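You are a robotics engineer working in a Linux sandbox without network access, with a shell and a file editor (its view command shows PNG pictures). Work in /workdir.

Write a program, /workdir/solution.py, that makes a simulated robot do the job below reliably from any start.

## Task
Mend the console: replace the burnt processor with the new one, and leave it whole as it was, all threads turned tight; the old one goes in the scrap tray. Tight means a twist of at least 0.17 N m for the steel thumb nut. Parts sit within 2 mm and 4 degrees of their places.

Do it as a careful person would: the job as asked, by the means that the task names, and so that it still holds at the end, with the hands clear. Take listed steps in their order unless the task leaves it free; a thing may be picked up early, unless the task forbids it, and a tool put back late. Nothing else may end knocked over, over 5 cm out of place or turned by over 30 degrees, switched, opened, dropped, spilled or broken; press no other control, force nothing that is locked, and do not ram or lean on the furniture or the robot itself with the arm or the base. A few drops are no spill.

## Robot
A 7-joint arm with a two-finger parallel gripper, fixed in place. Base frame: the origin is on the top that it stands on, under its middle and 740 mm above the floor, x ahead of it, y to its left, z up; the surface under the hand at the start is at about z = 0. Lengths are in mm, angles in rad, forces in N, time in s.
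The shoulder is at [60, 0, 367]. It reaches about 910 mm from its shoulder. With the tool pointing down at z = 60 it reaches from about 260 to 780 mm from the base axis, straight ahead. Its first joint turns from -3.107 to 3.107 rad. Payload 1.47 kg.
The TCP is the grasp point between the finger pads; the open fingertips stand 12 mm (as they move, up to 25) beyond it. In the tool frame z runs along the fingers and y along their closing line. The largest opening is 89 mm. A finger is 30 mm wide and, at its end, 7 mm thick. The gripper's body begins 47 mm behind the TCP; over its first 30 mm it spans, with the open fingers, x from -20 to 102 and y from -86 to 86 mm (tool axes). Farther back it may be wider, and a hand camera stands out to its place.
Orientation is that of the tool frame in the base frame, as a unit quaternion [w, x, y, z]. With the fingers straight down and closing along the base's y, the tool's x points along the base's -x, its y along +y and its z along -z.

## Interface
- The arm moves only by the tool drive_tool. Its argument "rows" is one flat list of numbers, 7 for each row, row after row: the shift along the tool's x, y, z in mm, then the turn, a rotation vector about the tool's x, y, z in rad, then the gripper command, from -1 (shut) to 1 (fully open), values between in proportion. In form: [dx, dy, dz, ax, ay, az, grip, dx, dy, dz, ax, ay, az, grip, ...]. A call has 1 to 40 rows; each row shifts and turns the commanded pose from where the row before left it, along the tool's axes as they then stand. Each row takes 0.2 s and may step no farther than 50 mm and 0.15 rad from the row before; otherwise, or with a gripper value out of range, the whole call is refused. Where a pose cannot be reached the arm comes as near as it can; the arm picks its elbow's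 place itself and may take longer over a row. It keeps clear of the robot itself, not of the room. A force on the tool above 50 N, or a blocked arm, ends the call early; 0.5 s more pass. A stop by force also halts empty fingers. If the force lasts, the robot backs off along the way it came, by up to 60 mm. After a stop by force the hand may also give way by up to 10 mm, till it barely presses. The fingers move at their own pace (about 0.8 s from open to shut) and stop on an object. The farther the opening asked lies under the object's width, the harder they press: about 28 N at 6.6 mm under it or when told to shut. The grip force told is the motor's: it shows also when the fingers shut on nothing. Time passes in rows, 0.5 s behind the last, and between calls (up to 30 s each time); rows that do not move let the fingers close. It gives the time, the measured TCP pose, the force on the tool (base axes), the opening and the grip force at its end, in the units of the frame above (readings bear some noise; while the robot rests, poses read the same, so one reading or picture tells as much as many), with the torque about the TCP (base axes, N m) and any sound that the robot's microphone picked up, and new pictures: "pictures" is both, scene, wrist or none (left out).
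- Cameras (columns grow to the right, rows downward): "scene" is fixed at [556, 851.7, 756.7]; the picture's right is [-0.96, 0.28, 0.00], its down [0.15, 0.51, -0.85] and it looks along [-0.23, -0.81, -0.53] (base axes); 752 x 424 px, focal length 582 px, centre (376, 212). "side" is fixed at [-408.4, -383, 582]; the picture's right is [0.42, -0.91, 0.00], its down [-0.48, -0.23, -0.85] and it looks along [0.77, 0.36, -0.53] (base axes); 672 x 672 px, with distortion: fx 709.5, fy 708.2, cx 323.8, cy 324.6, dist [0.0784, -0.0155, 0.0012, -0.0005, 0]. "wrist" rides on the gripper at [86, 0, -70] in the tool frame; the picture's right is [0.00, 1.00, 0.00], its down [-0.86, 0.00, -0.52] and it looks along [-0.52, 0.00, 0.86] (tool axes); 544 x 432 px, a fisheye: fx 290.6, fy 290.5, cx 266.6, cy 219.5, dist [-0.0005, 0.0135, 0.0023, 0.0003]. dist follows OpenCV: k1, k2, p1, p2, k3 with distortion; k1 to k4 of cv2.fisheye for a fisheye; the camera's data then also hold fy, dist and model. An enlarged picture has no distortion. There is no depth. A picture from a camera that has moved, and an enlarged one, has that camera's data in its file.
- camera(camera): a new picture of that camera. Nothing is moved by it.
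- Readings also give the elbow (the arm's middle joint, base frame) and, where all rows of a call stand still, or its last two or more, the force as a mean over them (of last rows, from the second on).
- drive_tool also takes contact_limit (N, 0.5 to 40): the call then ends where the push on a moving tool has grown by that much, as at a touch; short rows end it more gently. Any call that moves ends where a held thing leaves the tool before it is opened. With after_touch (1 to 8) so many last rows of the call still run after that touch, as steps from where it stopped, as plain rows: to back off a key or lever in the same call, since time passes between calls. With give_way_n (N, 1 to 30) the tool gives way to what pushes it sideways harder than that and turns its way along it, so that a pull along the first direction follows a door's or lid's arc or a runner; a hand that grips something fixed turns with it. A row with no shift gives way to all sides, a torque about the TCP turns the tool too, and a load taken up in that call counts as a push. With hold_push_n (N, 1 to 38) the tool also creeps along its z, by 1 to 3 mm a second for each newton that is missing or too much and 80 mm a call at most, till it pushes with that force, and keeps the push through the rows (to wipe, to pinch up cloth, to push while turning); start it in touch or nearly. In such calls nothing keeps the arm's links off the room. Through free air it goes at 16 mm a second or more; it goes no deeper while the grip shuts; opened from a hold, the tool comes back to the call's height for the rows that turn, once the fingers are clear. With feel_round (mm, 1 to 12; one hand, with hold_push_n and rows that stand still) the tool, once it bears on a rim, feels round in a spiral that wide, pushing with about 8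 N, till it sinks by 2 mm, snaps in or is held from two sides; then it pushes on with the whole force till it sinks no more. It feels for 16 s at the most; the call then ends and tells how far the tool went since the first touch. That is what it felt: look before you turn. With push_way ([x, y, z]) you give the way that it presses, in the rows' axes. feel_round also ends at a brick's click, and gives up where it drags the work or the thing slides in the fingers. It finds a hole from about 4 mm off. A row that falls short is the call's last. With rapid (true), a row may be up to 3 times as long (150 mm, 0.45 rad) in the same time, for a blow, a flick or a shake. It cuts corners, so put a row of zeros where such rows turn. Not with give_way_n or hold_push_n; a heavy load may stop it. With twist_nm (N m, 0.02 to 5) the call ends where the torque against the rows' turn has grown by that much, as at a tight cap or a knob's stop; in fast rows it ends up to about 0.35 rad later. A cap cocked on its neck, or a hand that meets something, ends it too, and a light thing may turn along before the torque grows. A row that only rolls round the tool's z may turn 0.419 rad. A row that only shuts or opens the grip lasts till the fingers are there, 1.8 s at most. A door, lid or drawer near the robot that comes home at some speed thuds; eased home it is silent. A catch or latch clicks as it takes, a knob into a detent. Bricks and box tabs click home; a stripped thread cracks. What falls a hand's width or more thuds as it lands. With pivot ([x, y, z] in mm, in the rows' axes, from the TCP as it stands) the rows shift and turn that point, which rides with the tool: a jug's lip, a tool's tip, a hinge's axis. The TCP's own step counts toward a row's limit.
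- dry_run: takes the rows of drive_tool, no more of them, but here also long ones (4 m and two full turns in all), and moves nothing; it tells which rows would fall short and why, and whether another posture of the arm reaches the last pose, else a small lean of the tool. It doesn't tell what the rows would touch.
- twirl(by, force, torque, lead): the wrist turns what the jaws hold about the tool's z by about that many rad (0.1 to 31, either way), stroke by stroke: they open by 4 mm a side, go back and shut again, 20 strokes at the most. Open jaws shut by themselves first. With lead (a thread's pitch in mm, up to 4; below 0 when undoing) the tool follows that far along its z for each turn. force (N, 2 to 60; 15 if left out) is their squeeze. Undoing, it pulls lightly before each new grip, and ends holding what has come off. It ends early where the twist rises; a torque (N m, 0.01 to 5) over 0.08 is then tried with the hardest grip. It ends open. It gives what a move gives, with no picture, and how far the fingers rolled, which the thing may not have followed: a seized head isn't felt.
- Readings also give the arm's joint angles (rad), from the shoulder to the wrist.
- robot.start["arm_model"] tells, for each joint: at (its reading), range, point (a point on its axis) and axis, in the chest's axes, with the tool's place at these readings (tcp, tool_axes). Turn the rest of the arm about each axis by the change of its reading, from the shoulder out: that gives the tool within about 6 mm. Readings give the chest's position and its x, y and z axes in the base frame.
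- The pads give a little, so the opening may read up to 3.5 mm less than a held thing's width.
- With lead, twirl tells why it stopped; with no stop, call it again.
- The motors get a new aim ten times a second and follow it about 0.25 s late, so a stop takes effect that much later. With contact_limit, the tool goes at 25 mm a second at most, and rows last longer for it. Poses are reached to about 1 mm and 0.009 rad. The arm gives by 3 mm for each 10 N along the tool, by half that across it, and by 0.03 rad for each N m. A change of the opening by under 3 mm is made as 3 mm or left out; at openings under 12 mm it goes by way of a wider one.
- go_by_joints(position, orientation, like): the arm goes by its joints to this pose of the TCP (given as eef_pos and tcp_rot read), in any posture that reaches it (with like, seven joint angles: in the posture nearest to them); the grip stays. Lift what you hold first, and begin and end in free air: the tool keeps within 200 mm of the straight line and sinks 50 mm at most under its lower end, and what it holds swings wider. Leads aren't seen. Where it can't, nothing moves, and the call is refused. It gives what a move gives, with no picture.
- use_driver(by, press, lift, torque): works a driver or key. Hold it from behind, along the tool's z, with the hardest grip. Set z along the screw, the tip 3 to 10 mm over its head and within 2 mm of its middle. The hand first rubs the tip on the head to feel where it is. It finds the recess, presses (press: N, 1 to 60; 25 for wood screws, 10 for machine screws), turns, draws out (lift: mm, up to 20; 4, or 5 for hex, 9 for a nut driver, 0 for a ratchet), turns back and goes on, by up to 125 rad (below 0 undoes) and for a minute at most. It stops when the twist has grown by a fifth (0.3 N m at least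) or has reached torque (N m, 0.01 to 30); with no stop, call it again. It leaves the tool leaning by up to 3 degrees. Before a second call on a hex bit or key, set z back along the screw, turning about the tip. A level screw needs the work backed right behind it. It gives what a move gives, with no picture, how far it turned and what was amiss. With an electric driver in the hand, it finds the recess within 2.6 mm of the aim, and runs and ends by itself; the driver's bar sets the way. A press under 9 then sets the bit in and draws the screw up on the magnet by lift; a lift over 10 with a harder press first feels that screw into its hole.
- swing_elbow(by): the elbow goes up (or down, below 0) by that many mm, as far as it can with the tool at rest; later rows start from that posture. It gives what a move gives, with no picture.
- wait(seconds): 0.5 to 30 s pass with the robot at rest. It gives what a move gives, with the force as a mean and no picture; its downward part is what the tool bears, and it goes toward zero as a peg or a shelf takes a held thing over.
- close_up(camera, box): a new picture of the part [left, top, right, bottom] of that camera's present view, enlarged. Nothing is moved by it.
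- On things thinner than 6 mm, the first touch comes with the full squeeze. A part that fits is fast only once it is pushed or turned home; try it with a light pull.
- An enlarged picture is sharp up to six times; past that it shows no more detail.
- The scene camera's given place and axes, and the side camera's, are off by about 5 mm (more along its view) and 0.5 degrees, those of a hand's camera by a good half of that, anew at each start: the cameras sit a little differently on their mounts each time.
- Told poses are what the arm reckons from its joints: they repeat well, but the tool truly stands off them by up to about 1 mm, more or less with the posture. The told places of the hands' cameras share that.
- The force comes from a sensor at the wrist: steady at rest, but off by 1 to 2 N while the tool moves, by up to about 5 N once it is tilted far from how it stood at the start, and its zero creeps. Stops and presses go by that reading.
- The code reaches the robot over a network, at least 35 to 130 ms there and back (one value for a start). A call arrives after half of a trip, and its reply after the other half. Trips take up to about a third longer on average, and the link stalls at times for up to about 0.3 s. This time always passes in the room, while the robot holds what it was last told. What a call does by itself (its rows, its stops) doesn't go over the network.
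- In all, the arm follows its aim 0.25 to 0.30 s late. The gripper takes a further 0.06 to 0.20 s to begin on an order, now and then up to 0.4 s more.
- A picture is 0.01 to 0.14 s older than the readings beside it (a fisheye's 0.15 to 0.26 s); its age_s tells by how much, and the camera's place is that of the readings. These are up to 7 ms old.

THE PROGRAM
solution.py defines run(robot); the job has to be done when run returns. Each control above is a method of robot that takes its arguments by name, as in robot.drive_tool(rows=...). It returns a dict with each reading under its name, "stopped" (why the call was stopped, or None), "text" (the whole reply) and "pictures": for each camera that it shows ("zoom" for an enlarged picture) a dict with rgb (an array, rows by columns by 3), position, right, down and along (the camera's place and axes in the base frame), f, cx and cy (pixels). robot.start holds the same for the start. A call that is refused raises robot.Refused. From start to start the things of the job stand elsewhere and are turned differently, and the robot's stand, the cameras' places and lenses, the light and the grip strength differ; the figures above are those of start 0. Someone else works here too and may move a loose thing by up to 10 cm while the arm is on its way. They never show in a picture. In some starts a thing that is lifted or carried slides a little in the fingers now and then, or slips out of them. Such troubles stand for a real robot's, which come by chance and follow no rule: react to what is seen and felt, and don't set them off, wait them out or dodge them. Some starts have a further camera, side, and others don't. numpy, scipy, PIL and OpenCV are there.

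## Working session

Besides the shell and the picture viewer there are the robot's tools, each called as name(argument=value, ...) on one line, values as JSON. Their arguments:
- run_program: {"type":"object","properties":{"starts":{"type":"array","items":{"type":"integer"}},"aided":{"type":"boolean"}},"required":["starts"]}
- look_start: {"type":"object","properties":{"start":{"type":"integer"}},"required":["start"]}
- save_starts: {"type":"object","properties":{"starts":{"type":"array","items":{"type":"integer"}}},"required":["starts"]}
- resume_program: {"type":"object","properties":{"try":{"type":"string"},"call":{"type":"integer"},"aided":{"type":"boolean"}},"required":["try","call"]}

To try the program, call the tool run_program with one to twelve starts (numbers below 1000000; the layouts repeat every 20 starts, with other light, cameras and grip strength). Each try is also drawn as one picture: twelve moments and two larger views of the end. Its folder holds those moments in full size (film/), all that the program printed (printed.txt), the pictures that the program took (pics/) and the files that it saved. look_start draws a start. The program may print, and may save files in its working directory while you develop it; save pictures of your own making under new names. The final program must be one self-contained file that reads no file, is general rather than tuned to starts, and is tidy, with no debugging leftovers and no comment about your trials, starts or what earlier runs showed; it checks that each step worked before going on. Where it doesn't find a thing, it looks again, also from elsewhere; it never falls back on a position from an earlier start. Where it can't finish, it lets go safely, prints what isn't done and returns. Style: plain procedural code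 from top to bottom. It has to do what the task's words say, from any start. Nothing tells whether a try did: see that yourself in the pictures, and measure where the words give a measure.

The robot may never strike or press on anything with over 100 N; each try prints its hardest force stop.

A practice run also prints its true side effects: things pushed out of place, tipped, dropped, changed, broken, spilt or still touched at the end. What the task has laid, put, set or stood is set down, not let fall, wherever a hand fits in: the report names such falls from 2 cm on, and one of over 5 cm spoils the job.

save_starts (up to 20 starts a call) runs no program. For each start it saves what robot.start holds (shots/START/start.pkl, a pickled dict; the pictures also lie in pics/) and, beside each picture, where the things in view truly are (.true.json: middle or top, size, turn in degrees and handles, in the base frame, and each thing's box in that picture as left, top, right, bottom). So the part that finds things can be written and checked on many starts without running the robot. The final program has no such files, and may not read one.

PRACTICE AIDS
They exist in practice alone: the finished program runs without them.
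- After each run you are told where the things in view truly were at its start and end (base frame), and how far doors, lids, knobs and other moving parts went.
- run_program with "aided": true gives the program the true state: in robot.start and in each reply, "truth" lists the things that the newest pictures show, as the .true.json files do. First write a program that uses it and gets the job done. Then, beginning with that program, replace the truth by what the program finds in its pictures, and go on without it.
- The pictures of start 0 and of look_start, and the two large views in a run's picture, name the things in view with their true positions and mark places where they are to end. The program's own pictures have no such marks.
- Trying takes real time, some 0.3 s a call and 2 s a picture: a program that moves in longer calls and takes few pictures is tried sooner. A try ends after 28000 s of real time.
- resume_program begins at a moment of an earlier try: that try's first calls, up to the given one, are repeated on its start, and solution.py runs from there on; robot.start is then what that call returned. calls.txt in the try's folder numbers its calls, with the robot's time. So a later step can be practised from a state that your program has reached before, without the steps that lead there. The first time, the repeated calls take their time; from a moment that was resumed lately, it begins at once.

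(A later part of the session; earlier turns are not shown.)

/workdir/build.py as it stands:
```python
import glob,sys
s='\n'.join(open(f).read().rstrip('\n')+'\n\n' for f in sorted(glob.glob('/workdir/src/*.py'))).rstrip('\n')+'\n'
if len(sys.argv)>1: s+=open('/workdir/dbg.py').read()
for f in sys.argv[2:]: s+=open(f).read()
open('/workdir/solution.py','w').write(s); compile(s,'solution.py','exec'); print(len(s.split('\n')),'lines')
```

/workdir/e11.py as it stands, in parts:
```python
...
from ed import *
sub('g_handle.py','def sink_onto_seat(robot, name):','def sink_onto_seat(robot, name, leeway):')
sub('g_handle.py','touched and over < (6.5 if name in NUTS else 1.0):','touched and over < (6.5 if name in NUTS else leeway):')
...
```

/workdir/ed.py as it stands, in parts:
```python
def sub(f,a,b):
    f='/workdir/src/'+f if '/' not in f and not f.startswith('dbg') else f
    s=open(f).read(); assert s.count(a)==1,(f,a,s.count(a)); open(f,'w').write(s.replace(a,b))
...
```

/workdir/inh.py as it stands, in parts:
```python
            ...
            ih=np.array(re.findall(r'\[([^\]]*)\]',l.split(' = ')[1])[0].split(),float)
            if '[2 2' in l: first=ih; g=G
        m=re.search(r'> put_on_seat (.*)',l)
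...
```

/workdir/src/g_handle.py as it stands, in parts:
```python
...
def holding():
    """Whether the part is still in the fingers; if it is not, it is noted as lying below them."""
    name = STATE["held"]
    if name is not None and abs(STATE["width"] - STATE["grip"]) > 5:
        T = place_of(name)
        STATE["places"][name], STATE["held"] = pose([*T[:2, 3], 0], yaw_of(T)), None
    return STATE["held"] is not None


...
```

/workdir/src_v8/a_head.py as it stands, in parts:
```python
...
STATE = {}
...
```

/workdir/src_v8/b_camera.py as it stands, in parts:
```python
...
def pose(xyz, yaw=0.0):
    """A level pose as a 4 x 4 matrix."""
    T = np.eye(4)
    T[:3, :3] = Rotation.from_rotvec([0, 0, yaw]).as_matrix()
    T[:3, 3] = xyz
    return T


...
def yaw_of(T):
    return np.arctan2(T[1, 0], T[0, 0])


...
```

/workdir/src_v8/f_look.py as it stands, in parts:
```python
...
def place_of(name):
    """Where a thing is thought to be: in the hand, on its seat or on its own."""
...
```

run_program(starts=[201,202,204,206,207,210], aided=true)

```text
start 201: the program ran to its end; ended at 515 s after 321 calls; force stops 0; side effects: none; picture: runs/038_start201/film.png
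truly, at the start (base frame, mm): new processor middle [730.0, -208.0, 15.0], turned -180.0 degrees; heat sink middle [530.0, -324.0, 47.0], turned 180.0 degrees; cooling fan middle [530.0, -324.0, 62.0], turned -180.0 degrees; steel thumb nut middle [586.0, -324.0, 76.0], turned -180.0 degrees; steel thumb nut middle [474.0, -324.0, 76.0], turned -180.0 degrees; burnt processor middle [530.0, -324.0, 24.0], turned 180.0 degrees; scrap tray top [315.0, -254.0, 4.0], turned 32.0 degrees; scrap tray middle [315.0, -254.0, 11.0], turned -148.0 degrees; open console middle [530.0, -338.0, 42.0], turned -180.0 degrees; memory card middle [169.0, -368.0, 37.0], turned -180.0 degrees
truly, at the end (base frame, mm): new processor middle [730.0, -208.0, 15.0], turned -180.0 degrees; heat sink middle [530.0, -323.0, 47.0], turned 180.0 degrees; cooling fan middle [530.0, -323.0, 62.0], turned 180.0 degrees; steel thumb nut middle [586.0, -324.0, 76.0], turned 108.0 degrees; steel thumb nut middle [474.0, -324.0, 76.0], turned 158.0 degrees; burnt processor middle [530.0, -324.0, 24.0], turned -180.0 degrees; scrap tray top [315.0, -254.0, 4.0], turned 32.0 degrees; open console middle [530.0, -338.0, 42.0], turned 180.0 degrees; scrap tray middle [315.0, -254.0, 11.0], turned -148.0 degrees; leaflet middle [599.0, -573.0, 133.0], turned -180.0 degrees; memory card middle [169.0, -368.0, 37.0], turned -180.0 degrees; sound card middle [124.0, -368.0, 37.0], turned -180.0 degrees; video card middle [89.0, -238.0, 37.0], turned -180.0 degrees
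Stopped: short. Not done: take off the first nut, take off the second nut, take off the fan, take off the heat sink, scrap the burnt processor, put on the new processor, put on the heat sink, put on the fan, put on the first nut, run down the first nut, back off the first nut, put on the second nut, run down the second nut, tighten the second nut, tighten the first nut, tighten the second nut, scrap the burnt processor.
t 514.6 calls 321

start 202: the program ran to its end; ended at 519 s after 338 calls; force stops 0; side effects: none; picture: runs/038_start202/film.png
truly, at the start (base frame, mm): new processor middle [208.0, 630.0, 15.0], turned -90.0 degrees; heat sink middle [324.0, 430.0, 47.0], turned -90.0 degrees; cooling fan middle [324.0, 430.0, 62.0], turned -90.0 degrees; steel thumb nut middle [324.0, 486.0, 76.0], turned -90.0 degrees; steel thumb nut middle [324.0, 374.0, 76.0], turned -90.0 degrees; scrap tray top [452.0, 194.0, 4.0], turned 92.0 degrees; open console middle [338.0, 430.0, 42.0], turned -90.0 degrees
truly, at the end (base frame, mm): new processor middle [208.0, 630.0, 15.0], turned -90.0 degrees; heat sink middle [323.0, 430.0, 47.0], turned -90.0 degrees; cooling fan middle [323.0, 430.0, 62.0], turned -90.0 degrees; steel thumb nut middle [323.0, 486.0, 76.0], turned -160.0 degrees; steel thumb nut middle [323.0, 374.0, 76.0], turned -109.0 degrees; scrap tray top [452.0, 194.0, 4.0], turned 92.0 degrees; open console middle [337.0, 430.0, 42.0], turned -90.0 degrees; leaflet middle [553.0, 476.0, 133.0], turned -95.0 degrees; scrap tray middle [452.0, 194.0, 11.0], turned -88.0 degrees; memory card middle [368.0, 69.0, 37.0], turned -90.0 degrees; sound card middle [368.0, 24.0, 37.0], turned -90.0 degrees; video card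 middle [238.0, -11.0, 37.0], turned -90.0 degrees
Stopped: short. Not done: take off the first nut, take off the second nut, take off the fan, take off the heat sink, scrap the burnt processor, put on the new processor, put on the heat sink, put on the fan, put on the first nut, run down the first nut, back off the first nut, put on the second nut, run down the second nut, tighten the second nut, tighten the first nut, tighten the second nut, scrap the burnt processor.
t 519.0 calls 338

start 204: the program ran to its end; ended at 495 s after 312 calls; force stops 0; side effects: none; picture: runs/038_start204/film.png
truly, at the start (base frame, mm): new processor middle [663.0, 369.0, 15.0], turned -135.0 degrees; heat sink middle [604.0, 146.0, 47.0], turned -135.0 degrees; cooling fan middle [604.0, 146.0, 62.0], turned -135.0 degrees; steel thumb nut middle [644.0, 185.0, 76.0], turned -135.0 degrees; steel thumb nut middle [564.0, 106.0, 76.0], turned -135.0 degrees; scrap tray top [460.0, 38.0, 4.0], turned 42.0 degrees; scrap tray middle [460.0, 38.0, 11.0], turned -138.0 degrees; open console middle [614.0, 136.0, 42.0], turned -135.0 degrees; memory card middle [380.0, -141.0, 37.0], turned -135.0 degrees; leaflet middle [704.0, -106.0, 133.0], turned -134.0 degrees; sound card middle [348.0, -173.0, 37.0], turned -135.0 degrees; video card middle [231.0, -106.0, 37.0], turned -135.0 degrees; processor card middle [316.0, -205.0, 37.0], turned -135.0 degrees
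truly, at the end (base frame, mm): new processor middle [663.0, 369.0, 15.0], turned -135.0 degrees; heat sink middle [603.0, 146.0, 47.0], turned -135.0 degrees; cooling fan middle [603.0, 146.0, 62.0], turned -135.0 degrees; steel thumb nut middle [643.0, 185.0, 76.0], turned 162.0 degrees; steel thumb nut middle [564.0, 106.0, 76.0], turned -151.0 degrees; scrap tray top [460.0, 38.0, 4.0], turned 42.0 degrees; open console middle [614.0, 136.0, 42.0], turned -135.0 degrees; scrap tray middle [460.0, 38.0, 11.0], turned -138.0 degrees; leaflet middle [704.0, -106.0, 133.0], turned -134.0 degrees; memory card middle [380.0, -141.0, 37.0], turned -135.0 degrees; sound card middle [348.0, -173.0, 37.0], turned -135.0 degrees; video card middle [231.0, -106.0, 37.0], turned -135.0 degrees
Stopped: short. Not done: take off the first nut, take off the second nut, take off the fan, take off the heat sink, scrap the burnt processor, put on the new processor, put on the heat sink, put on the fan, put on the first nut, run down the first nut, back off the first nut, put on the second nut, run down the second nut, tighten the second nut, tighten the first nut, tighten the second nut, scrap the burnt processor.
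t 495.1 calls 312

start 206: the program ran to its end; ended at 524 s after 324 calls; force stops 0; side effects: none; picture: runs/038_start206/film.png
truly, at the start (base frame, mm): new processor middle [734.0, 440.0, 15.0], turned -135.0 degrees; heat sink middle [675.0, 216.0, 47.0], turned -135.0 degrees; cooling fan middle [675.0, 216.0, 62.0], turned -135.0 degrees; steel thumb nut middle [714.0, 256.0, 76.0], turned -135.0 degrees; steel thumb nut middle [635.0, 177.0, 76.0], turned -135.0 degrees; burnt processor middle [675.0, 216.0, 24.0], turned -135.0 degrees; scrap tray top [453.0, 108.0, 4.0], turned 49.0 degrees; scrap tray middle [453.0, 108.0, 11.0], turned -131.0 degrees; open console middle [685.0, 206.0, 42.0], turned -135.0 degrees; video card middle [302.0, -35.0, 37.0], turned -135.0 degrees; memory card middle [450.0, -70.0, 37.0], turned -135.0 degrees
truly, at the end (base frame, mm): new processor middle [734.0, 440.0, 15.0], turned -135.0 degrees; heat sink middle [674.0, 217.0, 47.0], turned -135.0 degrees; cooling fan middle [674.0, 217.0, 62.0], turned -135.0 degrees; steel thumb nut middle [714.0, 256.0, 76.0], turned 154.0 degrees; steel thumb nut middle [635.0, 177.0, 76.0], turned -157.0 degrees; burnt processor middle [674.0, 216.0, 24.0], turned -135.0 degrees; scrap tray top [453.0, 108.0, 4.0], turned 49.0 degrees; open console middle [684.0, 206.0, 42.0], turned -135.0 degrees; leaflet middle [773.0, 9.0, 133.0], turned -133.0 degrees; scrap tray middle [453.0, 108.0, 11.0], turned -131.0 degrees; memory card middle [450.0, -70.0, 37.0], turned -135.0 degrees; sound card middle [418.0, -102.0, 37.0], turned -135.0 degrees; video card middle [302.0, -35.0, 37.0], turned -135.0 degrees
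Stopped: short. Not done: take off the first nut, take off the second nut, take off the fan, take off the heat sink, scrap the burnt processor, put on the new processor, put on the heat sink, put on the fan, put on the first nut, run down the first nut, back off the first nut, put on the second nut, run down the second nut, tighten the second nut, tighten the first nut, tighten the second nut, scrap the burnt processor.
t 524.1 calls 324

start 207: the program ran to its end; ended at 520 s after 340 calls; force stops 0; side effects: none; picture: runs/038_start207/film.png
truly, at the start (base frame, mm): new processor middle [208.0, 630.0, 15.0], turned -90.0 degrees; heat sink middle [324.0, 430.0, 47.0], turned -90.0 degrees; cooling fan middle [324.0, 430.0, 62.0], turned -90.0 degrees; steel thumb nut middle [324.0, 486.0, 76.0], turned -90.0 degrees; steel thumb nut middle [324.0, 374.0, 76.0], turned -90.0 degrees; scrap tray top [297.0, 210.0, 4.0], turned 66.0 degrees; scrap tray middle [297.0, 210.0, 11.0], turned -114.0 degrees; memory card middle [368.0, 69.0, 37.0], turned -90.0 degrees; sound card middle [368.0, 24.0, 37.0], turned -90.0 degrees; video card middle [238.0, -11.0, 37.0], turned -90.0 degrees; leaflet middle [535.0, 340.0, 133.0], turned -90.0 degrees; processor card middle [368.0, -21.0, 37.0], turned -90.0 degrees; open console middle [338.0, 430.0, 42.0], turned -90.0 degrees
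truly, at the end (base frame, mm): new processor middle [208.0, 630.0, 15.0], turned -90.0 degrees; heat sink middle [323.0, 430.0, 47.0], turned -90.0 degrees; cooling fan middle [323.0, 430.0, 62.0], turned -90.0 degrees; steel thumb nut middle [324.0, 486.0, 76.0], turned -159.0 degrees; steel thumb nut middle [324.0, 374.0, 76.0], turned -111.0 degrees; scrap tray top [297.0, 210.0, 4.0], turned 66.0 degrees; open console middle [338.0, 430.0, 42.0], turned -90.0 degrees; leaflet middle [535.0, 340.0, 133.0], turned -90.0 degrees; scrap tray middle [297.0, 210.0, 11.0], turned -114.0 degrees; memory card middle [368.0, 69.0, 37.0], turned -90.0 degrees; sound card middle [368.0, 24.0, 37.0], turned -90.0 degrees; video card middle [238.0, -11.0, 37.0], turned -90.0 degrees
Stopped: short. Not done: take off the first nut, take off the second nut, take off the fan, take off the heat sink, scrap the burnt processor, put on the new processor, put on the heat sink, put on the fan, put on the first nut, run down the first nut, back off the first nut, put on the second nut, run down the second nut, tighten the second nut, tighten the first nut, tighten the second nut, scrap the burnt processor.
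t 520.3 calls 340

start 210: the program ran to its end; ended at 492 s after 315 calls; force stops 0; side effects: none; picture: runs/038_start210/film.png
truly, at the start (base frame, mm): new processor middle [730.0, -208.0, 15.0], turned -180.0 degrees; heat sink middle [530.0, -324.0, 47.0], turned 180.0 degrees; cooling fan middle [530.0, -324.0, 62.0], turned -180.0 degrees; steel thumb nut middle [586.0, -324.0, 76.0], turned -180.0 degrees; steel thumb nut middle [474.0, -324.0, 76.0], turned -180.0 degrees; scrap tray top [313.0, -285.0, 4.0], turned 13.0 degrees; open console middle [530.0, -338.0, 42.0], turned -180.0 degrees; scrap tray middle [313.0, -285.0, 11.0], turned -167.0 degrees; leaflet middle [543.0, -546.0, 133.0], turned 178.0 degrees
truly, at the end (base frame, mm): new processor middle [730.0, -208.0, 15.0], turned -180.0 degrees; heat sink middle [530.0, -323.0, 47.0], turned 180.0 degrees; cooling fan middle [530.0, -323.0, 62.0], turned 180.0 degrees; steel thumb nut middle [586.0, -324.0, 76.0], turned 117.0 degrees; steel thumb nut middle [474.0, -324.0, 76.0], turned 153.0 degrees; scrap tray top [313.0, -285.0, 4.0], turned 13.0 degrees; open console middle [530.0, -338.0, 42.0], turned 180.0 degrees; leaflet middle [543.0, -546.0, 133.0], turned 178.0 degrees; scrap tray middle [313.0, -285.0, 11.0], turned -167.0 degrees; memory card middle [169.0, -368.0, 37.0], turned -180.0 degrees; sound card middle [124.0, -368.0, 37.0], turned -180.0 degrees; video card middle [89.0, -238.0, 37.0], turned -180.0 degrees
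Stopped: short. Not done: take off the first nut, take off the second nut, take off the fan, take off the heat sink, scrap the burnt processor, put on the new processor, put on the heat sink, put on the fan, put on the first nut, run down the first nut, back off the first nut, put on the second nut, run down the second nut, tighten the second nut, tighten the first nut, tighten the second nut, scrap the burnt processor.
t 492.4 calls 315
```

```bash
cd /workdir && grep -H "TW " runs/038_*/log.txt | sed 's/runs\/038_//; s/\/log.txt: *[0-9]* *[0-9.]*//' | cut -c1-200; grep -h "! twirl" runs/038_start201/log.txt | cut -c1-420
```

```text
start201 TW first nut start:0 loose:136 bears:-9 own:58 own:61 twirl0.17:60 twirl0.22:54 twirl0.28:71? twirl0.35:72?
start201 TW second nut start:0 loose:136 bears:-124 twirl0.12:-88 twirl0.17:-40 twirl0.22:-1 twirl0.28:22? own:22
start202 TW first nut start:0 loose:141 bears:-3 own:47 own:53 twirl0.17:53 twirl0.22:55 twirl0.28:60 twirl0.35:72?
start202 TW second nut start:1 loose:144 bears:-103 twirl0.12:-90 twirl0.17:-38 twirl0.22:-27 twirl0.28:19 own:19
start204 TW first nut start:0 loose:136 bears:-7 own:48 own:52 twirl0.17:52 twirl0.22:56 twirl0.28:59 twirl0.35:64
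start204 TW second nut start:0 loose:146 bears:-81 twirl0.12:-47 twirl0.17:-15 twirl0.22:-11 twirl0.28:16 own:16
start206 TW first nut start:0 loose:139 bears:-7 own:53 own:54 twirl0.17:56 twirl0.22:61 twirl0.28:71? twirl0.35:72?
start206 TW second nut start:0 loose:140 bears:-96 twirl0.12:-88 twirl0.17:-31 twirl0.22:-24 twirl0.28:22? own:22
start207 TW first nut start:0 loose:135 bears:-24 own:49 own:51 twirl0.17:52 twirl0.22:56 twirl0.28:60 twirl0.35:70?
start207 TW second nut start:0 loose:141 bears:-91 twirl0.12:-50 twirl0.17:-22 twirl0.22:13 twirl0.28:20 own:21
start210 TW first nut start:0 loose:136 bears:-12 own:53 own:57 twirl0.17:51 twirl0.22:56 twirl0.28:57 twirl0.35:64
start210 TW second nut start:0 loose:136 bears:-89 twirl0.12:-78 twirl0.17:-9 twirl0.22:10 twirl0.28:27? own:27
 127  211.8 ! twirl {'by': 2.0} [586.2, -324.2, 98.2] w37.5 F[0.6, 0.2, -0.1] j[-0.1 -0.6] fingers rolled: 0.017 | strokes: 2 | stopped: the twist at the wrist rose to the torque asked for
 141  235.7 ! twirl {'by': 2.0} [586.2, -324.2, 97.5] w37.5 F[0.4, 0.3, -0.2] j[-0.1 -0.6] fingers rolled: 0.017 | strokes: 2 | stopped: the twist at the wrist rose to the torque asked for
 155  264.7 ! twirl {'by': 2.0} [586.4, -323.6, 97.6] w37.5 F[0.4, 0.1, -0.1] j[-0.5  1.3] fingers rolled: 2.007 | strokes: 3
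 173  295.7 ! twirl {'by': 2.0} [586.1, -322.1, 97.4] w36.5 F[0.4, 0.5, -0.3] j[-0.5  1.2] fingers rolled: 2.007 | strokes: 2
 244  386.9 ! twirl {'by': 2.0} [473.5, -324.1, 98.2] w37.3 F[0.6, 0.4, -0.3] j[-0.2 -0.5] fingers rolled: 0.471 | strokes: 2 | stopped: the twist at the wrist rose to the torque asked for
 258  415.4 ! twirl {'by': 2.0} [473.9, -324.1, 98.0] w37.5 F[0.6, 0.3, -0.3] j[-0.2 -0.4] fingers rolled: 0.785 | strokes: 2 | stopped: the twist at the wrist rose to the torque asked for
 274  445.4 ! twirl {'by': 2.0} [474.5, -324.6, 97.8] w37.3 F[0.6, 0.5, -0.2] j[-0.3 -0.1] fingers rolled: 0.733 | strokes: 2 | stopped: the twist at the wrist rose to the torque asked for
 290  478.7 ! twirl {'by': 2.0} [473.5, -324.1, 97.6] w37.3 F[0.4, 0.5, -0.2] j[-0.5  1.2] fingers rolled: 2.007 | strokes: 3
```

```bash
cd /workdir && python3 build.py && cp -r src src_v9 && awk 'length>120' solution.py | wc -l; grep -n "truth\|open(\|pickle\|_log\|print(" solution.py; python3 -m pyflakes solution.py 2>&1 | head
```

```text
1523 lines
0
1518:        print("The console is mended, and the burnt processor is in the scrap tray.")
1521:        print(f"Stopped: {trouble}. Not done: {left}.")
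python3.13: No module named pyflakes
```

run_program(starts=[212,213,214,215,216,217,218,219,220,221,222,223])

```text
start 212: the program ran to its end; ended at 1287 s after 870 calls; force stops 0; side effects: none; picture: runs/039_start212/film.png
truly, at the start (base frame, mm): new processor middle [730.0, -208.0, 15.0], turned -180.0 degrees; heat sink middle [530.0, -324.0, 47.0], turned 180.0 degrees; cooling fan middle [530.0, -324.0, 62.0], turned -180.0 degrees; steel thumb nut middle [586.0, -324.0, 76.0], turned -180.0 degrees; steel thumb nut middle [474.0, -324.0, 76.0], turned -180.0 degrees; scrap tray top [276.0, -365.0, 4.0], turned 8.0 degrees; memory card middle [169.0, -368.0, 37.0], turned -180.0 degrees; scrap tray middle [276.0, -365.0, 11.0], turned -172.0 degrees; sound card middle [124.0, -368.0, 37.0], turned -180.0 degrees; video card middle [89.0, -238.0, 37.0], turned -180.0 degrees; processor card middle [79.0, -368.0, 37.0], turned -180.0 degrees; open console middle [530.0, -338.0, 42.0], turned -180.0 degrees; leaflet middle [549.0, -555.0, 133.0], turned -177.0 degrees; guide comb middle [-100.0, -253.0, 18.0], turned -180.0 degrees
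truly, at the end (base frame, mm): new processor middle [530.0, -324.0, 24.0], turned -180.0 degrees; heat sink middle [530.0, -324.0, 47.0], turned -180.0 degrees; cooling fan middle [530.0, -324.0, 62.0], turned -180.0 degrees; steel thumb nut middle [586.0, -324.0, 76.0], turned 42.0 degrees; steel thumb nut middle [474.0, -324.0, 76.0], turned -26.0 degrees; burnt processor middle [275.0, -365.0, 9.0], turned -172.0 degrees; scrap tray top [276.0, -365.0, 4.0], turned 8.0 degrees; memory card middle [169.0, -368.0, 37.0], turned -180.0 degrees; scrap tray middle [276.0, -365.0, 11.0], turned -172.0 degrees; sound card middle [124.0, -368.0, 37.0], turned -180.0 degrees; processor card middle [79.0, -368.0, 37.0], turned -180.0 degrees; video card middle [89.0, -238.0, 37.0], turned -180.0 degrees; open console middle [530.0, -338.0, 42.0], turned -180.0 degrees; leaflet middle [549.0, -555.0, 133.0], turned -177.0 degrees
The console is mended, and the burnt processor is in the scrap tray.

start 213: the program ran to its end; ended at 1280 s after 899 calls; force stops 0; side effects: none; picture: runs/039_start213/film.png
truly, at the start (base frame, mm): new processor middle [380.0, 157.0, 15.0], turned -135.0 degrees; heat sink middle [321.0, -67.0, 47.0], turned -135.0 degrees; cooling fan middle [321.0, -67.0, 62.0], turned -135.0 degrees; steel thumb nut middle [361.0, -27.0, 76.0], turned -135.0 degrees; steel thumb nut middle [281.0, -106.0, 76.0], turned -135.0 degrees; scrap tray top [181.0, -285.0, 4.0], turned 18.0 degrees; leaflet middle [506.0, -234.0, 133.0], turned -137.0 degrees; open console middle [331.0, -76.0, 42.0], turned -135.0 degrees; red plug middle [615.0, 165.0, 6.0], turned 45.0 degrees; red plug middle [639.0, 189.0, 6.0],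 turned 45.0 degrees; blue plug middle [664.0, 214.0, 6.0], turned 45.0 degrees; red patch lead middle [549.0, 254.0, 3.0]
truly, at the end (base frame, mm): new processor middle [320.0, -66.0, 24.0], turned -135.0 degrees; heat sink middle [320.0, -67.0, 47.0], turned -135.0 degrees; cooling fan middle [321.0, -66.0, 62.0], turned -135.0 degrees; steel thumb nut middle [360.0, -26.0, 76.0], turned 11.0 degrees; steel thumb nut middle [280.0, -105.0, 76.0], turned 27.0 degrees; burnt processor middle [180.0, -285.0, 9.0], turned 109.0 degrees; scrap tray top [181.0, -285.0, 4.0], turned 18.0 degrees; memory card middle [97.0, -353.0, 37.0], turned -135.0 degrees; scrap tray middle [181.0, -285.0, 11.0], turned -162.0 degrees; sound card middle [65.0, -385.0, 37.0], turned -135.0 degrees; processor card middle [33.0, -417.0, 37.0], turned -135.0 degrees; video card middle [-52.0, -318.0, 37.0], turned -135.0 degrees; open console middle [330.0, -76.0, 42.0], turned -135.0 degrees; leaflet middle [506.0, -234.0, 133.0], turned -137.0 degrees
The console is mended, and the burnt processor is in the scrap tray.

start 214: the program ran to its end; ended at 1268 s after 886 calls; force stops 0; side effects: none; picture: runs/039_start214/film.png
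truly, at the start (base frame, mm): new processor middle [663.0, 369.0, 15.0], turned -135.0 degrees; heat sink middle [604.0, 146.0, 47.0], turned -135.0 degrees; cooling fan middle [604.0, 146.0, 62.0], turned -135.0 degrees; steel thumb nut middle [644.0, 185.0, 76.0], turned -135.0 degrees; steel thumb nut middle [564.0, 106.0, 76.0], turned -135.0 degrees; scrap tray top [382.0, 68.0, 4.0], turned 29.0 degrees; scrap tray middle [382.0, 68.0, 11.0], turned -151.0 degrees; open console middle [614.0, 136.0, 42.0], turned -135.0 degrees
truly, at the end (base frame, mm): new processor middle [603.0, 145.0, 24.0], turned -135.0 degrees; heat sink middle [603.0, 145.0, 47.0], turned -135.0 degrees; cooling fan middle [603.0, 146.0, 62.0], turned -135.0 degrees; steel thumb nut middle [642.0, 185.0, 76.0], turned 88.0 degrees; steel thumb nut middle [563.0, 106.0, 76.0], turned 21.0 degrees; burnt processor middle [382.0, 67.0, 9.0], turned -151.0 degrees; scrap tray top [382.0, 69.0, 4.0], turned 29.0 degrees; scrap tray middle [382.0, 69.0, 11.0], turned -151.0 degrees; memory card middle [380.0, -141.0, 37.0], turned -135.0 degrees; video card middle [231.0, -106.0, 37.0], turned -135.0 degrees; sound card middle [348.0, -173.0, 37.0], turned -135.0 degrees; open console middle [612.0, 136.0, 42.0], turned -135.0 degrees; processor card middle [316.0, -205.0, 37.0], turned -135.0 degrees; leaflet middle [790.0, -11.0, 133.0], turned -137.0 degrees
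The console is mended, and the burnt processor is in the scrap tray.

start 215: the program ran to its end; ended at 1235 s after 893 calls; force stops 0; side effects: none; picture: runs/039_start215/film.png
truly, at the start (base frame, mm): new processor middle [663.0, 369.0, 15.0], turned -135.0 degrees; heat sink middle [604.0, 146.0, 47.0], turned -135.0 degrees; cooling fan middle [604.0, 146.0, 62.0], turned -135.0 degrees; steel thumb nut middle [644.0, 185.0, 76.0], turned -135.0 degrees; steel thumb nut middle [564.0, 106.0, 76.0], turned -135.0 degrees; scrap tray top [458.0, 11.0, 4.0], turned 61.0 degrees; open console middle [614.0, 136.0, 42.0], turned -135.0 degrees; scrap tray middle [458.0, 11.0, 11.0], turned -119.0 degrees; leaflet middle [812.0, 43.0, 133.0], turned -133.0 degrees
truly, at the end (base frame, mm): new processor middle [603.0, 146.0, 24.0], turned -135.0 degrees; heat sink middle [603.0, 146.0, 47.0], turned -135.0 degrees; cooling fan middle [603.0, 146.0, 62.0], turned -135.0 degrees; steel thumb nut middle [642.0, 186.0, 76.0], turned 88.0 degrees; steel thumb nut middle [563.0, 106.0, 76.0], turned 18.0 degrees; burnt processor middle [457.0, 12.0, 9.0], turned -119.0 degrees; scrap tray top [458.0, 12.0, 4.0], turned 61.0 degrees; scrap tray middle [458.0, 12.0, 11.0], turned -119.0 degrees; memory card middle [380.0, -141.0, 37.0], turned -135.0 degrees; sound card middle [348.0, -173.0, 37.0], turned -135.0 degrees; open console middle [612.0, 136.0, 42.0], turned -135.0 degrees; video card middle [231.0, -106.0, 37.0], turned -135.0 degrees; processor card middle [316.0, -205.0, 37.0], turned -135.0 degrees; leaflet middle [812.0, 43.0, 133.0], turned -133.0 degrees
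The console is mended, and the burnt processor is in the scrap tray.

start 216: the program ran to its end; ended at 1292 s after 887 calls; force stops 0; side effects: none; picture: runs/039_start216/film.png
truly, at the start (base frame, mm): new processor middle [451.0, 157.0, 15.0], turned -135.0 degrees; heat sink middle [392.0, -67.0, 47.0], turned -135.0 degrees; cooling fan middle [392.0, -67.0, 62.0], turned -135.0 degrees; steel thumb nut middle [431.0, -27.0, 76.0], turned -135.0 degrees; steel thumb nut middle [352.0, -106.0, 76.0], turned -135.0 degrees; scrap tray top [240.0, -208.0, 4.0], turned 53.0 degrees; memory card middle [167.0, -353.0, 37.0], turned -135.0 degrees; sound card middle [136.0, -385.0, 37.0], turned -135.0 degrees; processor card middle [104.0, -417.0, 37.0], turned -135.0 degrees; scrap tray middle [240.0, -208.0, 11.0], turned -127.0 degrees; video card middle [19.0, -318.0, 37.0], turned -135.0 degrees; leaflet middle [546.0, -232.0, 133.0], turned -141.0 degrees; open console middle [402.0, -76.0, 42.0], turned -135.0 degrees
truly, at the end (base frame, mm): new processor middle [390.0, -66.0, 24.0], turned -135.0 degrees; heat sink middle [390.0, -66.0, 47.0], turned -135.0 degrees; cooling fan middle [390.0, -66.0, 62.0], turned -135.0 degrees; steel thumb nut middle [429.0, -26.0, 76.0], turned 94.0 degrees; steel thumb nut middle [350.0, -105.0, 76.0], turned -38.0 degrees; burnt processor middle [240.0, -211.0, 9.0], turned 142.0 degrees; scrap tray top [239.0, -208.0, 4.0], turned 53.0 degrees; scrap tray middle [239.0, -208.0, 11.0], turned -127.0 degrees; memory card middle [167.0, -353.0, 37.0], turned -135.0 degrees; sound card middle [136.0, -385.0, 37.0], turned -135.0 degrees; open console middle [400.0, -76.0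, 42.0], turned -135.0 degrees; video card middle [19.0, -318.0, 37.0], turned -135.0 degrees; processor card middle [104.0, -417.0, 37.0], turned -135.0 degrees; leaflet middle [546.0, -232.0, 133.0], turned -141.0 degrees
The console is mended, and the burnt processor is in the scrap tray.

start 217: the program ran to its end; ended at 1345 s after 921 calls; force stops 0; side effects: none; picture: runs/039_start217/film.png
truly, at the start (base frame, mm): new processor middle [451.0, 157.0, 15.0], turned -135.0 degrees; heat sink middle [392.0, -67.0, 47.0], turned -135.0 degrees; cooling fan middle [392.0, -67.0, 62.0], turned -135.0 degrees; steel thumb nut middle [431.0, -27.0, 76.0], turned -135.0 degrees; steel thumb nut middle [352.0, -106.0, 76.0], turned -135.0 degrees; scrap tray top [197.0, -147.0, 4.0], turned 51.0 degrees; leaflet middle [538.0, -264.0, 133.0], turned -138.0 degrees; memory card middle [167.0, -353.0, 37.0], turned -135.0 degrees; sound card middle [136.0, -385.0, 37.0], turned -135.0 degrees; processor card middle [104.0, -417.0, 37.0], turned -135.0 degrees; scrap tray middle [197.0, -147.0, 11.0], turned -129.0 degrees; open console middle [402.0, -76.0, 42.0], turned -135.0 degrees; video card middle [19.0, -318.0, 37.0], turned -135.0 degrees
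truly, at the end (base frame, mm): new processor middle [391.0, -66.0, 24.0], turned -135.0 degrees; heat sink middle [391.0, -66.0, 47.0], turned -135.0 degrees; cooling fan middle [391.0, -66.0, 62.0], turned -135.0 degrees; steel thumb nut middle [430.0, -26.0, 76.0], turned 87.0 degrees; steel thumb nut middle [351.0, -105.0, 76.0], turned 11.0 degrees; burnt processor middle [193.0, -148.0, 9.0], turned 141.0 degrees; scrap tray top [196.0, -148.0, 4.0], turned 51.0 degrees; scrap tray middle [196.0, -148.0, 11.0], turned -129.0 degrees; memory card middle [167.0, -353.0, 37.0], turned -135.0 degrees; sound card middle [136.0, -385.0, 37.0], turned -135.0 degrees; video card middle [19.0, -318.0, 37.0], turned -135.0 degrees; open console middle [400.0, -76.0, 42.0], turned -135.0 degrees; processor card middle [104.0, -417.0, 37.0], turned -135.0 degrees; leaflet middle [538.0, -264.0, 133.0], turned -138.0 degrees
The console is mended, and the burnt processor is in the scrap tray.

start 218: the program ran to its end; ended at 1328 s after 884 calls; force stops 0; side effects: none; picture: runs/039_start218/film.png
truly, at the start (base frame, mm): new processor middle [158.0, 280.0, 15.0], turned -90.0 degrees; heat sink middle [274.0, 80.0, 47.0], turned -90.0 degrees; cooling fan middle [274.0, 80.0, 62.0], turned -90.0 degrees; steel thumb nut middle [274.0, 136.0, 76.0], turned -90.0 degrees; steel thumb nut middle [274.0, 24.0, 76.0], turned -90.0 degrees; scrap tray top [318.0, -165.0, 4.0], turned 86.0 degrees; leaflet middle [524.0, 117.0, 133.0], turned -90.0 degrees; open console middle [288.0, 80.0, 42.0], turned -90.0 degrees; red plug middle [318.0, 451.0, 6.0], turned 90.0 degrees
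truly, at the end (base frame, mm): new processor middle [272.0, 79.0, 24.0], turned -90.0 degrees; heat sink middle [272.0, 79.0, 47.0], turned -90.0 degrees; cooling fan middle [272.0, 79.0, 62.0], turned -90.0 degrees; steel thumb nut middle [271.0, 135.0, 76.0], turned 135.0 degrees; steel thumb nut middle [271.0, 23.0, 76.0], turned 58.0 degrees; burnt processor middle [320.0, -164.0, 9.0], turned 176.0 degrees; scrap tray top [318.0, -165.0, 4.0], turned 86.0 degrees; memory card middle [318.0, -281.0, 37.0], turned -90.0 degrees; scrap tray middle [318.0, -165.0, 11.0], turned -94.0 degrees; sound card middle [318.0, -326.0, 37.0], turned -90.0 degrees; processor card middle [318.0, -371.0, 37.0], turned -90.0 degrees; video card middle [188.0, -361.0, 37.0], turned -90.0 degrees; open console middle [285.0, 79.0, 42.0], turned -90.0 degrees; leaflet middle [524.0, 117.0, 133.0], turned -90.0 degrees
The console is mended, and the burnt processor is in the scrap tray.

start 219: the program ran to its end; ended at 1287 s after 887 calls; force stops 0; side effects: none; picture: runs/039_start219/film.png
truly, at the start (base frame, mm): new processor middle [380.0, 157.0, 15.0], turned -135.0 degrees; heat sink middle [321.0, -66.0, 47.0], turned -135.0 degrees; cooling fan middle [321.0, -66.0, 62.0], turned -135.0 degrees; steel thumb nut middle [361.0, -27.0, 76.0], turned -135.0 degrees; steel thumb nut middle [281.0, -106.0, 76.0], turned -135.0 degrees; scrap tray top [234.0, -296.0, 4.0], turned 51.0 degrees; red patch lead middle [549.0, 254.0, 3.0]; blue patch lead middle [598.0, 303.0, 3.0]; red plug middle [614.0, 165.0, 6.0], turned 45.0 degrees; red plug middle [638.0, 189.0, 6.0], turned 45.0 degrees; blue plug middle [664.0, 214.0, 6.0], turned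 45.0 degrees
truly, at the end (base frame, mm): new processor middle [319.0, -67.0, 24.0], turned -135.0 degrees; heat sink middle [320.0, -66.0, 47.0], turned -136.0 degrees; cooling fan middle [320.0, -66.0, 62.0], turned -135.0 degrees; steel thumb nut middle [359.0, -27.0, 76.0], turned 65.0 degrees; steel thumb nut middle [279.0, -105.0, 76.0], turned 62.0 degrees; burnt processor middle [236.0, -298.0, 9.0], turned 140.0 degrees; scrap tray top [234.0, -296.0, 4.0], turned 51.0 degrees; scrap tray middle [234.0, -296.0, 11.0], turned -129.0 degrees; memory card middle [97.0, -353.0, 37.0], turned -135.0 degrees; sound card middle [65.0, -385.0, 37.0], turned -135.0 degrees; processor card middle [33.0, -417.0, 37.0], turned -135.0 degrees; open console middle [329.0, -76.0, 42.0], turned -135.0 degrees; video card middle [-52.0, -318.0, 37.0], turned -135.0 degrees; leaflet middle [545.0, -207.0, 133.0], turned -135.0 degrees
The console is mended, and the burnt processor is in the scrap tray.

start 220: the program ran to its end; ended at 1356 s after 882 calls; force stops 0; side effects: none; picture: runs/039_start220/film.png
truly, at the start (base frame, mm): new processor middle [380.0, 86.0, 15.0], turned -135.0 degrees; heat sink middle [321.0, -137.0, 47.0], turned -135.0 degrees; cooling fan middle [321.0, -137.0, 62.0], turned -135.0 degrees; steel thumb nut middle [361.0, -98.0, 76.0], turned -135.0 degrees; steel thumb nut middle [281.0, -177.0, 76.0], turned -135.0 degrees; scrap tray top [137.0, -309.0, 4.0], turned 47.0 degrees; leaflet middle [489.0, -317.0, 133.0], turned -133.0 degrees; open console middle [331.0, -147.0, 42.0], turned -135.0 degrees
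truly, at the end (base frame, mm): new processor middle [320.0, -137.0, 24.0], turned -135.0 degrees; heat sink middle [321.0, -137.0, 47.0], turned -135.0 degrees; cooling fan middle [320.0, -137.0, 62.0], turned -135.0 degrees; steel thumb nut middle [360.0, -97.0, 76.0], turned 69.0 degrees; steel thumb nut middle [280.0, -176.0, 76.0], turned 15.0 degrees; burnt processor middle [141.0, -310.0, 9.0], turned 138.0 degrees; scrap tray top [138.0, -308.0, 4.0], turned 47.0 degrees; scrap tray middle [138.0, -308.0, 11.0], turned -133.0 degrees; memory card middle [97.0, -424.0, 37.0], turned -135.0 degrees; sound card middle [65.0, -456.0, 37.0], turned -135.0 degrees; processor card middle [33.0, -487.0, 37.0], turned -135.0 degrees; video card middle [-52.0, -388.0, 37.0], turned -135.0 degrees; open console middle [330.0, -147.0, 42.0], turned -135.0 degrees; leaflet middle [489.0, -317.0, 133.0], turned -133.0 degrees
The console is mended, and the burnt processor is in the scrap tray.

start 221: the program ran to its end; ended at 1297 s after 894 calls; force stops 0; side effects: none; picture: runs/039_start221/film.png
truly, at the start (base frame, mm): new processor middle [730.0, -208.0, 15.0], turned -180.0 degrees; heat sink middle [530.0, -324.0, 47.0], turned 180.0 degrees; cooling fan middle [530.0, -324.0, 62.0], turned -180.0 degrees; steel thumb nut middle [586.0, -324.0, 76.0], turned -180.0 degrees; steel thumb nut middle [474.0, -324.0, 76.0], turned -180.0 degrees; scrap tray top [315.0, -254.0, 4.0], turned 32.0 degrees; scrap tray middle [315.0, -254.0, 11.0], turned -148.0 degrees; open console middle [530.0, -338.0, 42.0], turned -180.0 degrees; memory card middle [169.0, -368.0, 37.0], turned -180.0 degrees; sound card middle [124.0, -368.0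, 37.0], turned -180.0 degrees; video card middle [89.0, -238.0, 37.0], turned -180.0 degrees
truly, at the end (base frame, mm): new processor middle [529.0, -324.0, 24.0], turned -180.0 degrees; heat sink middle [530.0, -323.0, 47.0], turned -180.0 degrees; cooling fan middle [530.0, -324.0, 62.0], turned 180.0 degrees; steel thumb nut middle [585.0, -323.0, 76.0], turned 31.0 degrees; steel thumb nut middle [473.0, -323.0, 76.0], turned -40.0 degrees; burnt processor middle [314.0, -254.0, 9.0], turned 122.0 degrees; scrap tray top [315.0, -254.0, 4.0], turned 32.0 degrees; scrap tray middle [315.0, -254.0, 11.0], turned -148.0 degrees; memory card middle [169.0, -368.0, 37.0], turned -180.0 degrees; sound card middle [124.0, -368.0, 37.0], turned -180.0 degrees; video card middle [89.0, -238.0, 37.0], turned -180.0 degrees; open console middle [529.0, -337.0, 42.0], turned -180.0 degrees; processor card middle [79.0, -368.0, 37.0], turned -180.0 degrees
The console is mended, and the burnt processor is in the scrap tray.

start 222: the program ran to its end; ended at 1273 s after 888 calls; force stops 0; side effects: none; picture: runs/039_start222/film.png
truly, at the start (base frame, mm): new processor middle [208.0, 630.0, 15.0], turned -90.0 degrees; heat sink middle [324.0, 430.0, 47.0], turned -90.0 degrees; cooling fan middle [324.0, 430.0, 62.0], turned -90.0 degrees; steel thumb nut middle [324.0, 486.0, 76.0], turned -90.0 degrees; steel thumb nut middle [324.0, 374.0, 76.0], turned -90.0 degrees; scrap tray top [452.0, 194.0, 4.0], turned 92.0 degrees
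truly, at the end (base frame, mm): new processor middle [324.0, 430.0, 24.0], turned -90.0 degrees; heat sink middle [324.0, 430.0, 47.0], turned -90.0 degrees; cooling fan middle [324.0, 430.0, 62.0], turned -90.0 degrees; steel thumb nut middle [323.0, 486.0, 76.0], turned 112.0 degrees; steel thumb nut middle [323.0, 374.0, 76.0], turned 96.0 degrees; burnt processor middle [448.0, 194.0, 9.0], turned -87.0 degrees; scrap tray top [451.0, 194.0, 4.0], turned 93.0 degrees; scrap tray middle [451.0, 194.0, 11.0], turned -87.0 degrees; memory card middle [368.0, 69.0, 37.0], turned -90.0 degrees; sound card middle [368.0, 24.0, 37.0], turned -90.0 degrees; processor card middle [368.0, -21.0, 37.0], turned -90.0 degrees; leaflet middle [553.0, 476.0, 133.0], turned -95.0 degrees; open console middle [337.0, 430.0, 42.0], turned -90.0 degrees; video card middle [238.0, -11.0, 37.0], turned -90.0 degrees
The console is mended, and the burnt processor is in the scrap tray.

start 223: the program ran to its end; ended at 1347 s after 915 calls; force stops 0; side effects: none; picture: runs/039_start223/film.png
truly, at the start (base frame, mm): new processor middle [416.0, 122.0, 15.0], turned -135.0 degrees; heat sink middle [356.0, -102.0, 47.0], turned -135.0 degrees; cooling fan middle [356.0, -102.0, 62.0], turned -135.0 degrees; steel thumb nut middle [396.0, -62.0, 76.0], turned -135.0 degrees; steel thumb nut middle [317.0, -141.0, 76.0], turned -135.0 degrees; scrap tray top [226.0, -249.0, 4.0], turned 17.0 degrees; leaflet middle [522.0, -288.0, 133.0], turned -134.0 degrees; open console middle [366.0, -112.0, 42.0], turned -135.0 degrees; scrap tray middle [226.0, -249.0, 11.0], turned -163.0 degrees
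truly, at the end (base frame, mm): new processor middle [355.0, -102.0, 24.0], turned -135.0 degrees; heat sink middle [355.0, -102.0, 47.0], turned -135.0 degrees; cooling fan middle [355.0, -102.0, 62.0], turned -135.0 degrees; steel thumb nut middle [394.0, -62.0, 76.0], turned 67.0 degrees; steel thumb nut middle [315.0, -141.0, 76.0], turned 90.0 degrees; burnt processor middle [226.0, -249.0, 9.0], turned -163.0 degrees; scrap tray top [226.0, -249.0, 4.0], turned 17.0 degrees; scrap tray middle [226.0, -249.0, 11.0], turned -163.0 degrees; memory card middle [132.0, -388.0, 37.0], turned -135.0 degrees; sound card middle [100.0, -420.0, 37.0], turned -135.0 degrees; open console middle [365.0, -111.0, 42.0], turned -135.0 degrees; processor card middle [68.0, -452.0, 37.0], turned -135.0 degrees; leaflet middle [522.0, -288.0, 133.0], turned -134.0 degrees; video card middle [-17.0, -353.0, 37.0], turned -135.0 degrees
The console is mended, and the burnt processor is in the scrap tray.
```

```bash
cd /workdir; tail -25 runs/039_start217/calls.txt | cut -c1-260; for r in runs/039_*; do echo "$r left:$(grep -ci 'left the\|leaves\|has left' $r/calls.txt) thud:$(grep -ci thud $r/calls.txt) crack:$(grep -ci crack $r/calls.txt)"; done
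```

```text
897 1315.3 s wait
898 1316.3 s drive_tool
899 1317.4 s wait
900 1318.4 s drive_tool
901 1319.5 s wait
902 1320.5 s drive_tool
903 1321.5 s wait
904 1322.5 s drive_tool
905 1324.5 s drive_tool
906 1325.3 s drive_tool
907 1326.8 s drive_tool
908 1327.7 s drive_tool
909 1328.7 s drive_tool
910 1330.2 s drive_tool
911 1331.3 s wait
912 1331.4 s close_up
913 1332.7 s wait
914 1332.7 s close_up
915 1335.8 s drive_tool
916 1336.9 s wait
917 1336.9 s close_up
918 1341.3 s drive_tool
919 1342.4 s wait
920 1342.4 s close_up
921 1345.2 s drive_tool
runs/039_start212 left:0 thud:0 crack:0
runs/039_start213 left:0 thud:0 crack:0
runs/039_start214 left:0 thud:0 crack:0
runs/039_start215 left:0 thud:0 crack:0
runs/039_start216 left:0 thud:0 crack:0
runs/039_start217 left:0 thud:0 crack:0
runs/039_start218 left:0 thud:0 crack:0
runs/039_start219 left:0 thud:0 crack:0
runs/039_start220 left:0 thud:0 crack:0
runs/039_start221 left:0 thud:0 crack:0
runs/039_start222 left:0 thud:0 crack:0
runs/039_start223 left:0 thud:0 crack:0
```

View /workdir/runs/039_start217/film.png

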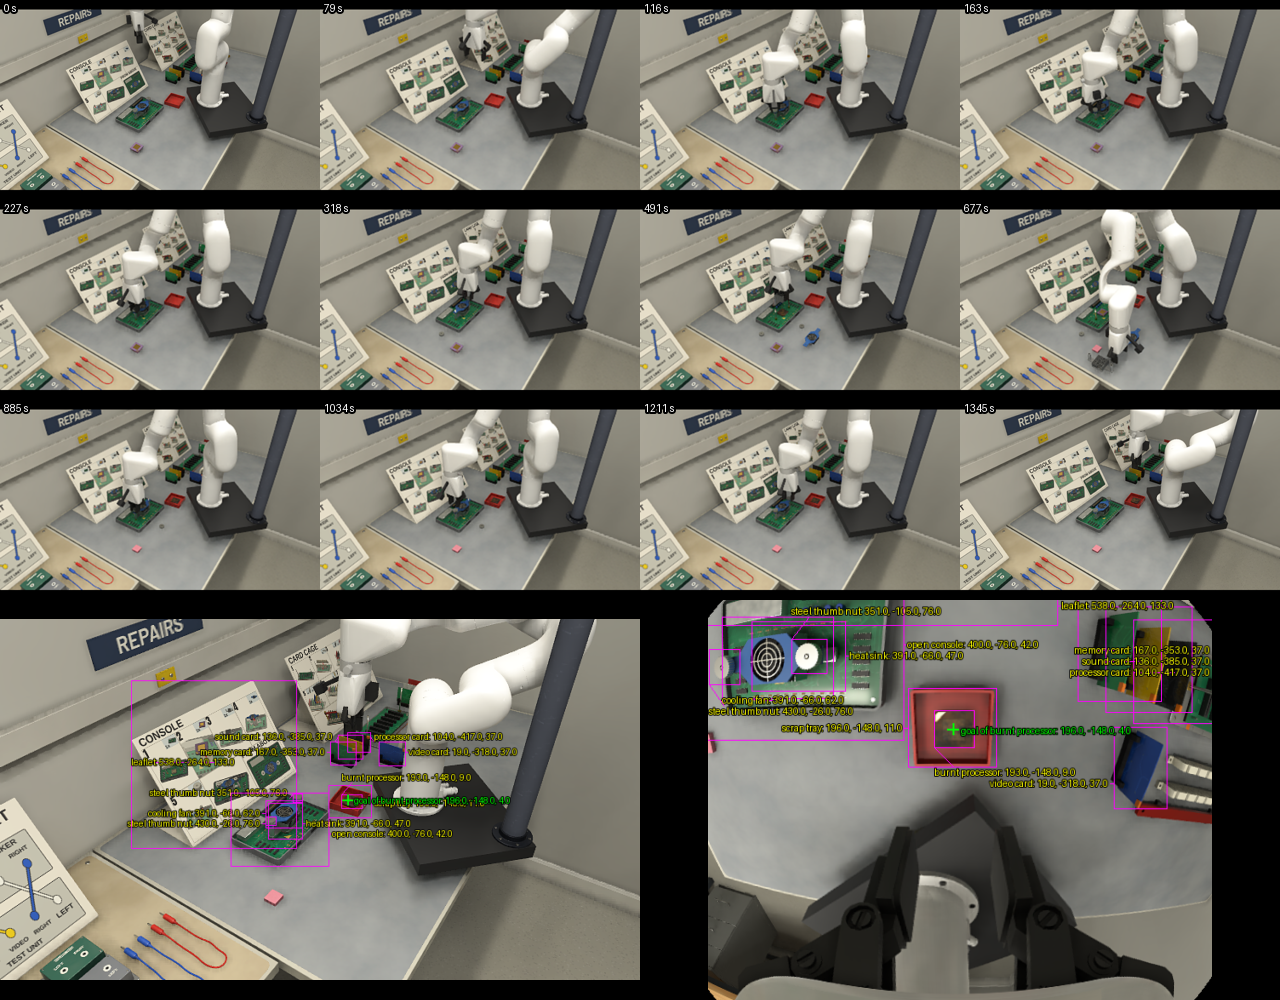

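```bash
cd /workdir && for r in 009 011 014 016 019 020 023 024 025 026 027 028 029 030 031 032 033 034 035 036 037; do python3 slides.py $r 2>/dev/null | grep LEFT | while read l; do echo -n "$(echo $l | cut -d' ' -f1) "; echo "$l" | grep -o "[a-z ]* LEFT \[[^]]*\]" | sed 's/ LEFT \[[^,]*,[^,]*,/@/; s/\]//' | tr '\n' ';'; echo; done; done; cat slides.py
```

```text
009_start0 fan@ 112.3;
011_start23 fan@ 107.7;burnt processor@ 80.1;
011_start31 heat sink@ 113.9;burnt processor@ 139.6;
011_start39 fan@ 117.3;
016_start41 heat sink@ 88.4;
019_start69 fan@ 140.4;
019_start71 heat sink@ 139.2;
020_start66 new processor@ 64.1;
020_start75 fan@ 83.2;
020_start81 heat sink@ 139.2;
020_start86 second nut@ 73.7;
023_start144 fan@ 94.4;
023_start150 heat sink@ 141.1;
024_start160 first nut@ 141.4;
027_start160 second nut@ 110.6;
027_start176 fan@ 113.6;
035_start1013 heat sink@ 120.5;
035_start1090 fan@ 40.5;heat sink@ 101.3;
036_start187 heat sink@ 83.1;
037_start202 fan@ 63.0;
037_start206 fan@ 126.1;
037_start207 heat sink@ 78.1;heat sink@ 57.5;fan@ 62.0;
import sys,re,glob,numpy as np
for f in sorted(glob.glob(f'/workdir/runs/{sys.argv[1]}*/log.txt')):
    L=open(f).read().split('\n'); out=[]; first=None; name=''
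    for l in L:
        m=re.search(r'> (pick|unscrew) (.*)',l)
        if m: name=m[2]
        if '< measure_held' in l:
            v=[np.array(x.split(),float) for x in re.findall(r'\[([^\]]*)\]',l.split(' = ')[1])[:2]]
            q=max(eval(l.split(' q')[-1]) or [0])
            if '[2 2' in l: first=v
            if q<0.75: out.append(f'{l.split()[0]}:{name} q{q}')
            if first is not None and (np.abs(v[0]-first[0]).max()>1.6 or np.abs(v[1]-first[1]).max()>35): out.append(f'{l.split()[0]}:{name} d{np.round(v[0]-first[0],1)} r{v[1]-first[1]}'); first=v
        if 'left the tool' in l or 'thud' in l: out.append(f'{l.split()[0]}:{name} LEFT '+re.search(r'\[[^\]]*\]',l.split('}')[1])[0])
    print(f.split('/')[-2],'; '.join(out))
```

```bash
cd /workdir && sed -i "s/if '\[2 2' in l: first=v/if '[2 2' in l or '[0.50' in l: first=v/" slides.py && sed -i "s/if '\[2 2' in l: first=ih/if '[2 2' in l or '[0.50' in l: first=ih/" inh.py && python3 - <<'E'
import sys; sys.path.insert(0,'/workdir')
from ed import sub
sub('g_handle.py','''        T = place_of(name)
        STATE["places"][name], STATE["held"] = pose([*T[:2, 3], 0], yaw_of(T)), None
''','''        print(f"The {name} is no longer in the fingers and has to be found again.")
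        T = place_of(name)
        STATE["places"][name], STATE["held"] = pose([*T[:2, 3], 0], yaw_of(T)), None
''')
E
python3 slides.py 037 | cut -c1-250; python3 build.py debug
```

```text
037_start200 
037_start201 
037_start202 291:fan LEFT [180.2, 422.5, 63.0]
037_start203 
037_start204 
037_start205 
037_start206 494:fan LEFT [520.1, 367.8, 126.1]; 731:second nut d[ 0.  -0.  -3.4] r[-1.  0.  0.]
037_start207 263:second nut d[-0.   0.2 -2.6] r[1. 1. 0.]; 318:heat sink LEFT [108.2, 322.0, 78.1]; 415:heat sink LEFT [113.0, 321.4, 57.5]; 439:heat sink d[0.5 0.1 6.3] r[ 2. 11.  1.]; 473:fan LEFT [173.1, 484.2, 62.0]
037_start208 
037_start209 
037_start210 
037_start211 332:heat sink d[ 0.  -0.1  4. ] r[ -9. -13.   2.]
1597 lines
```

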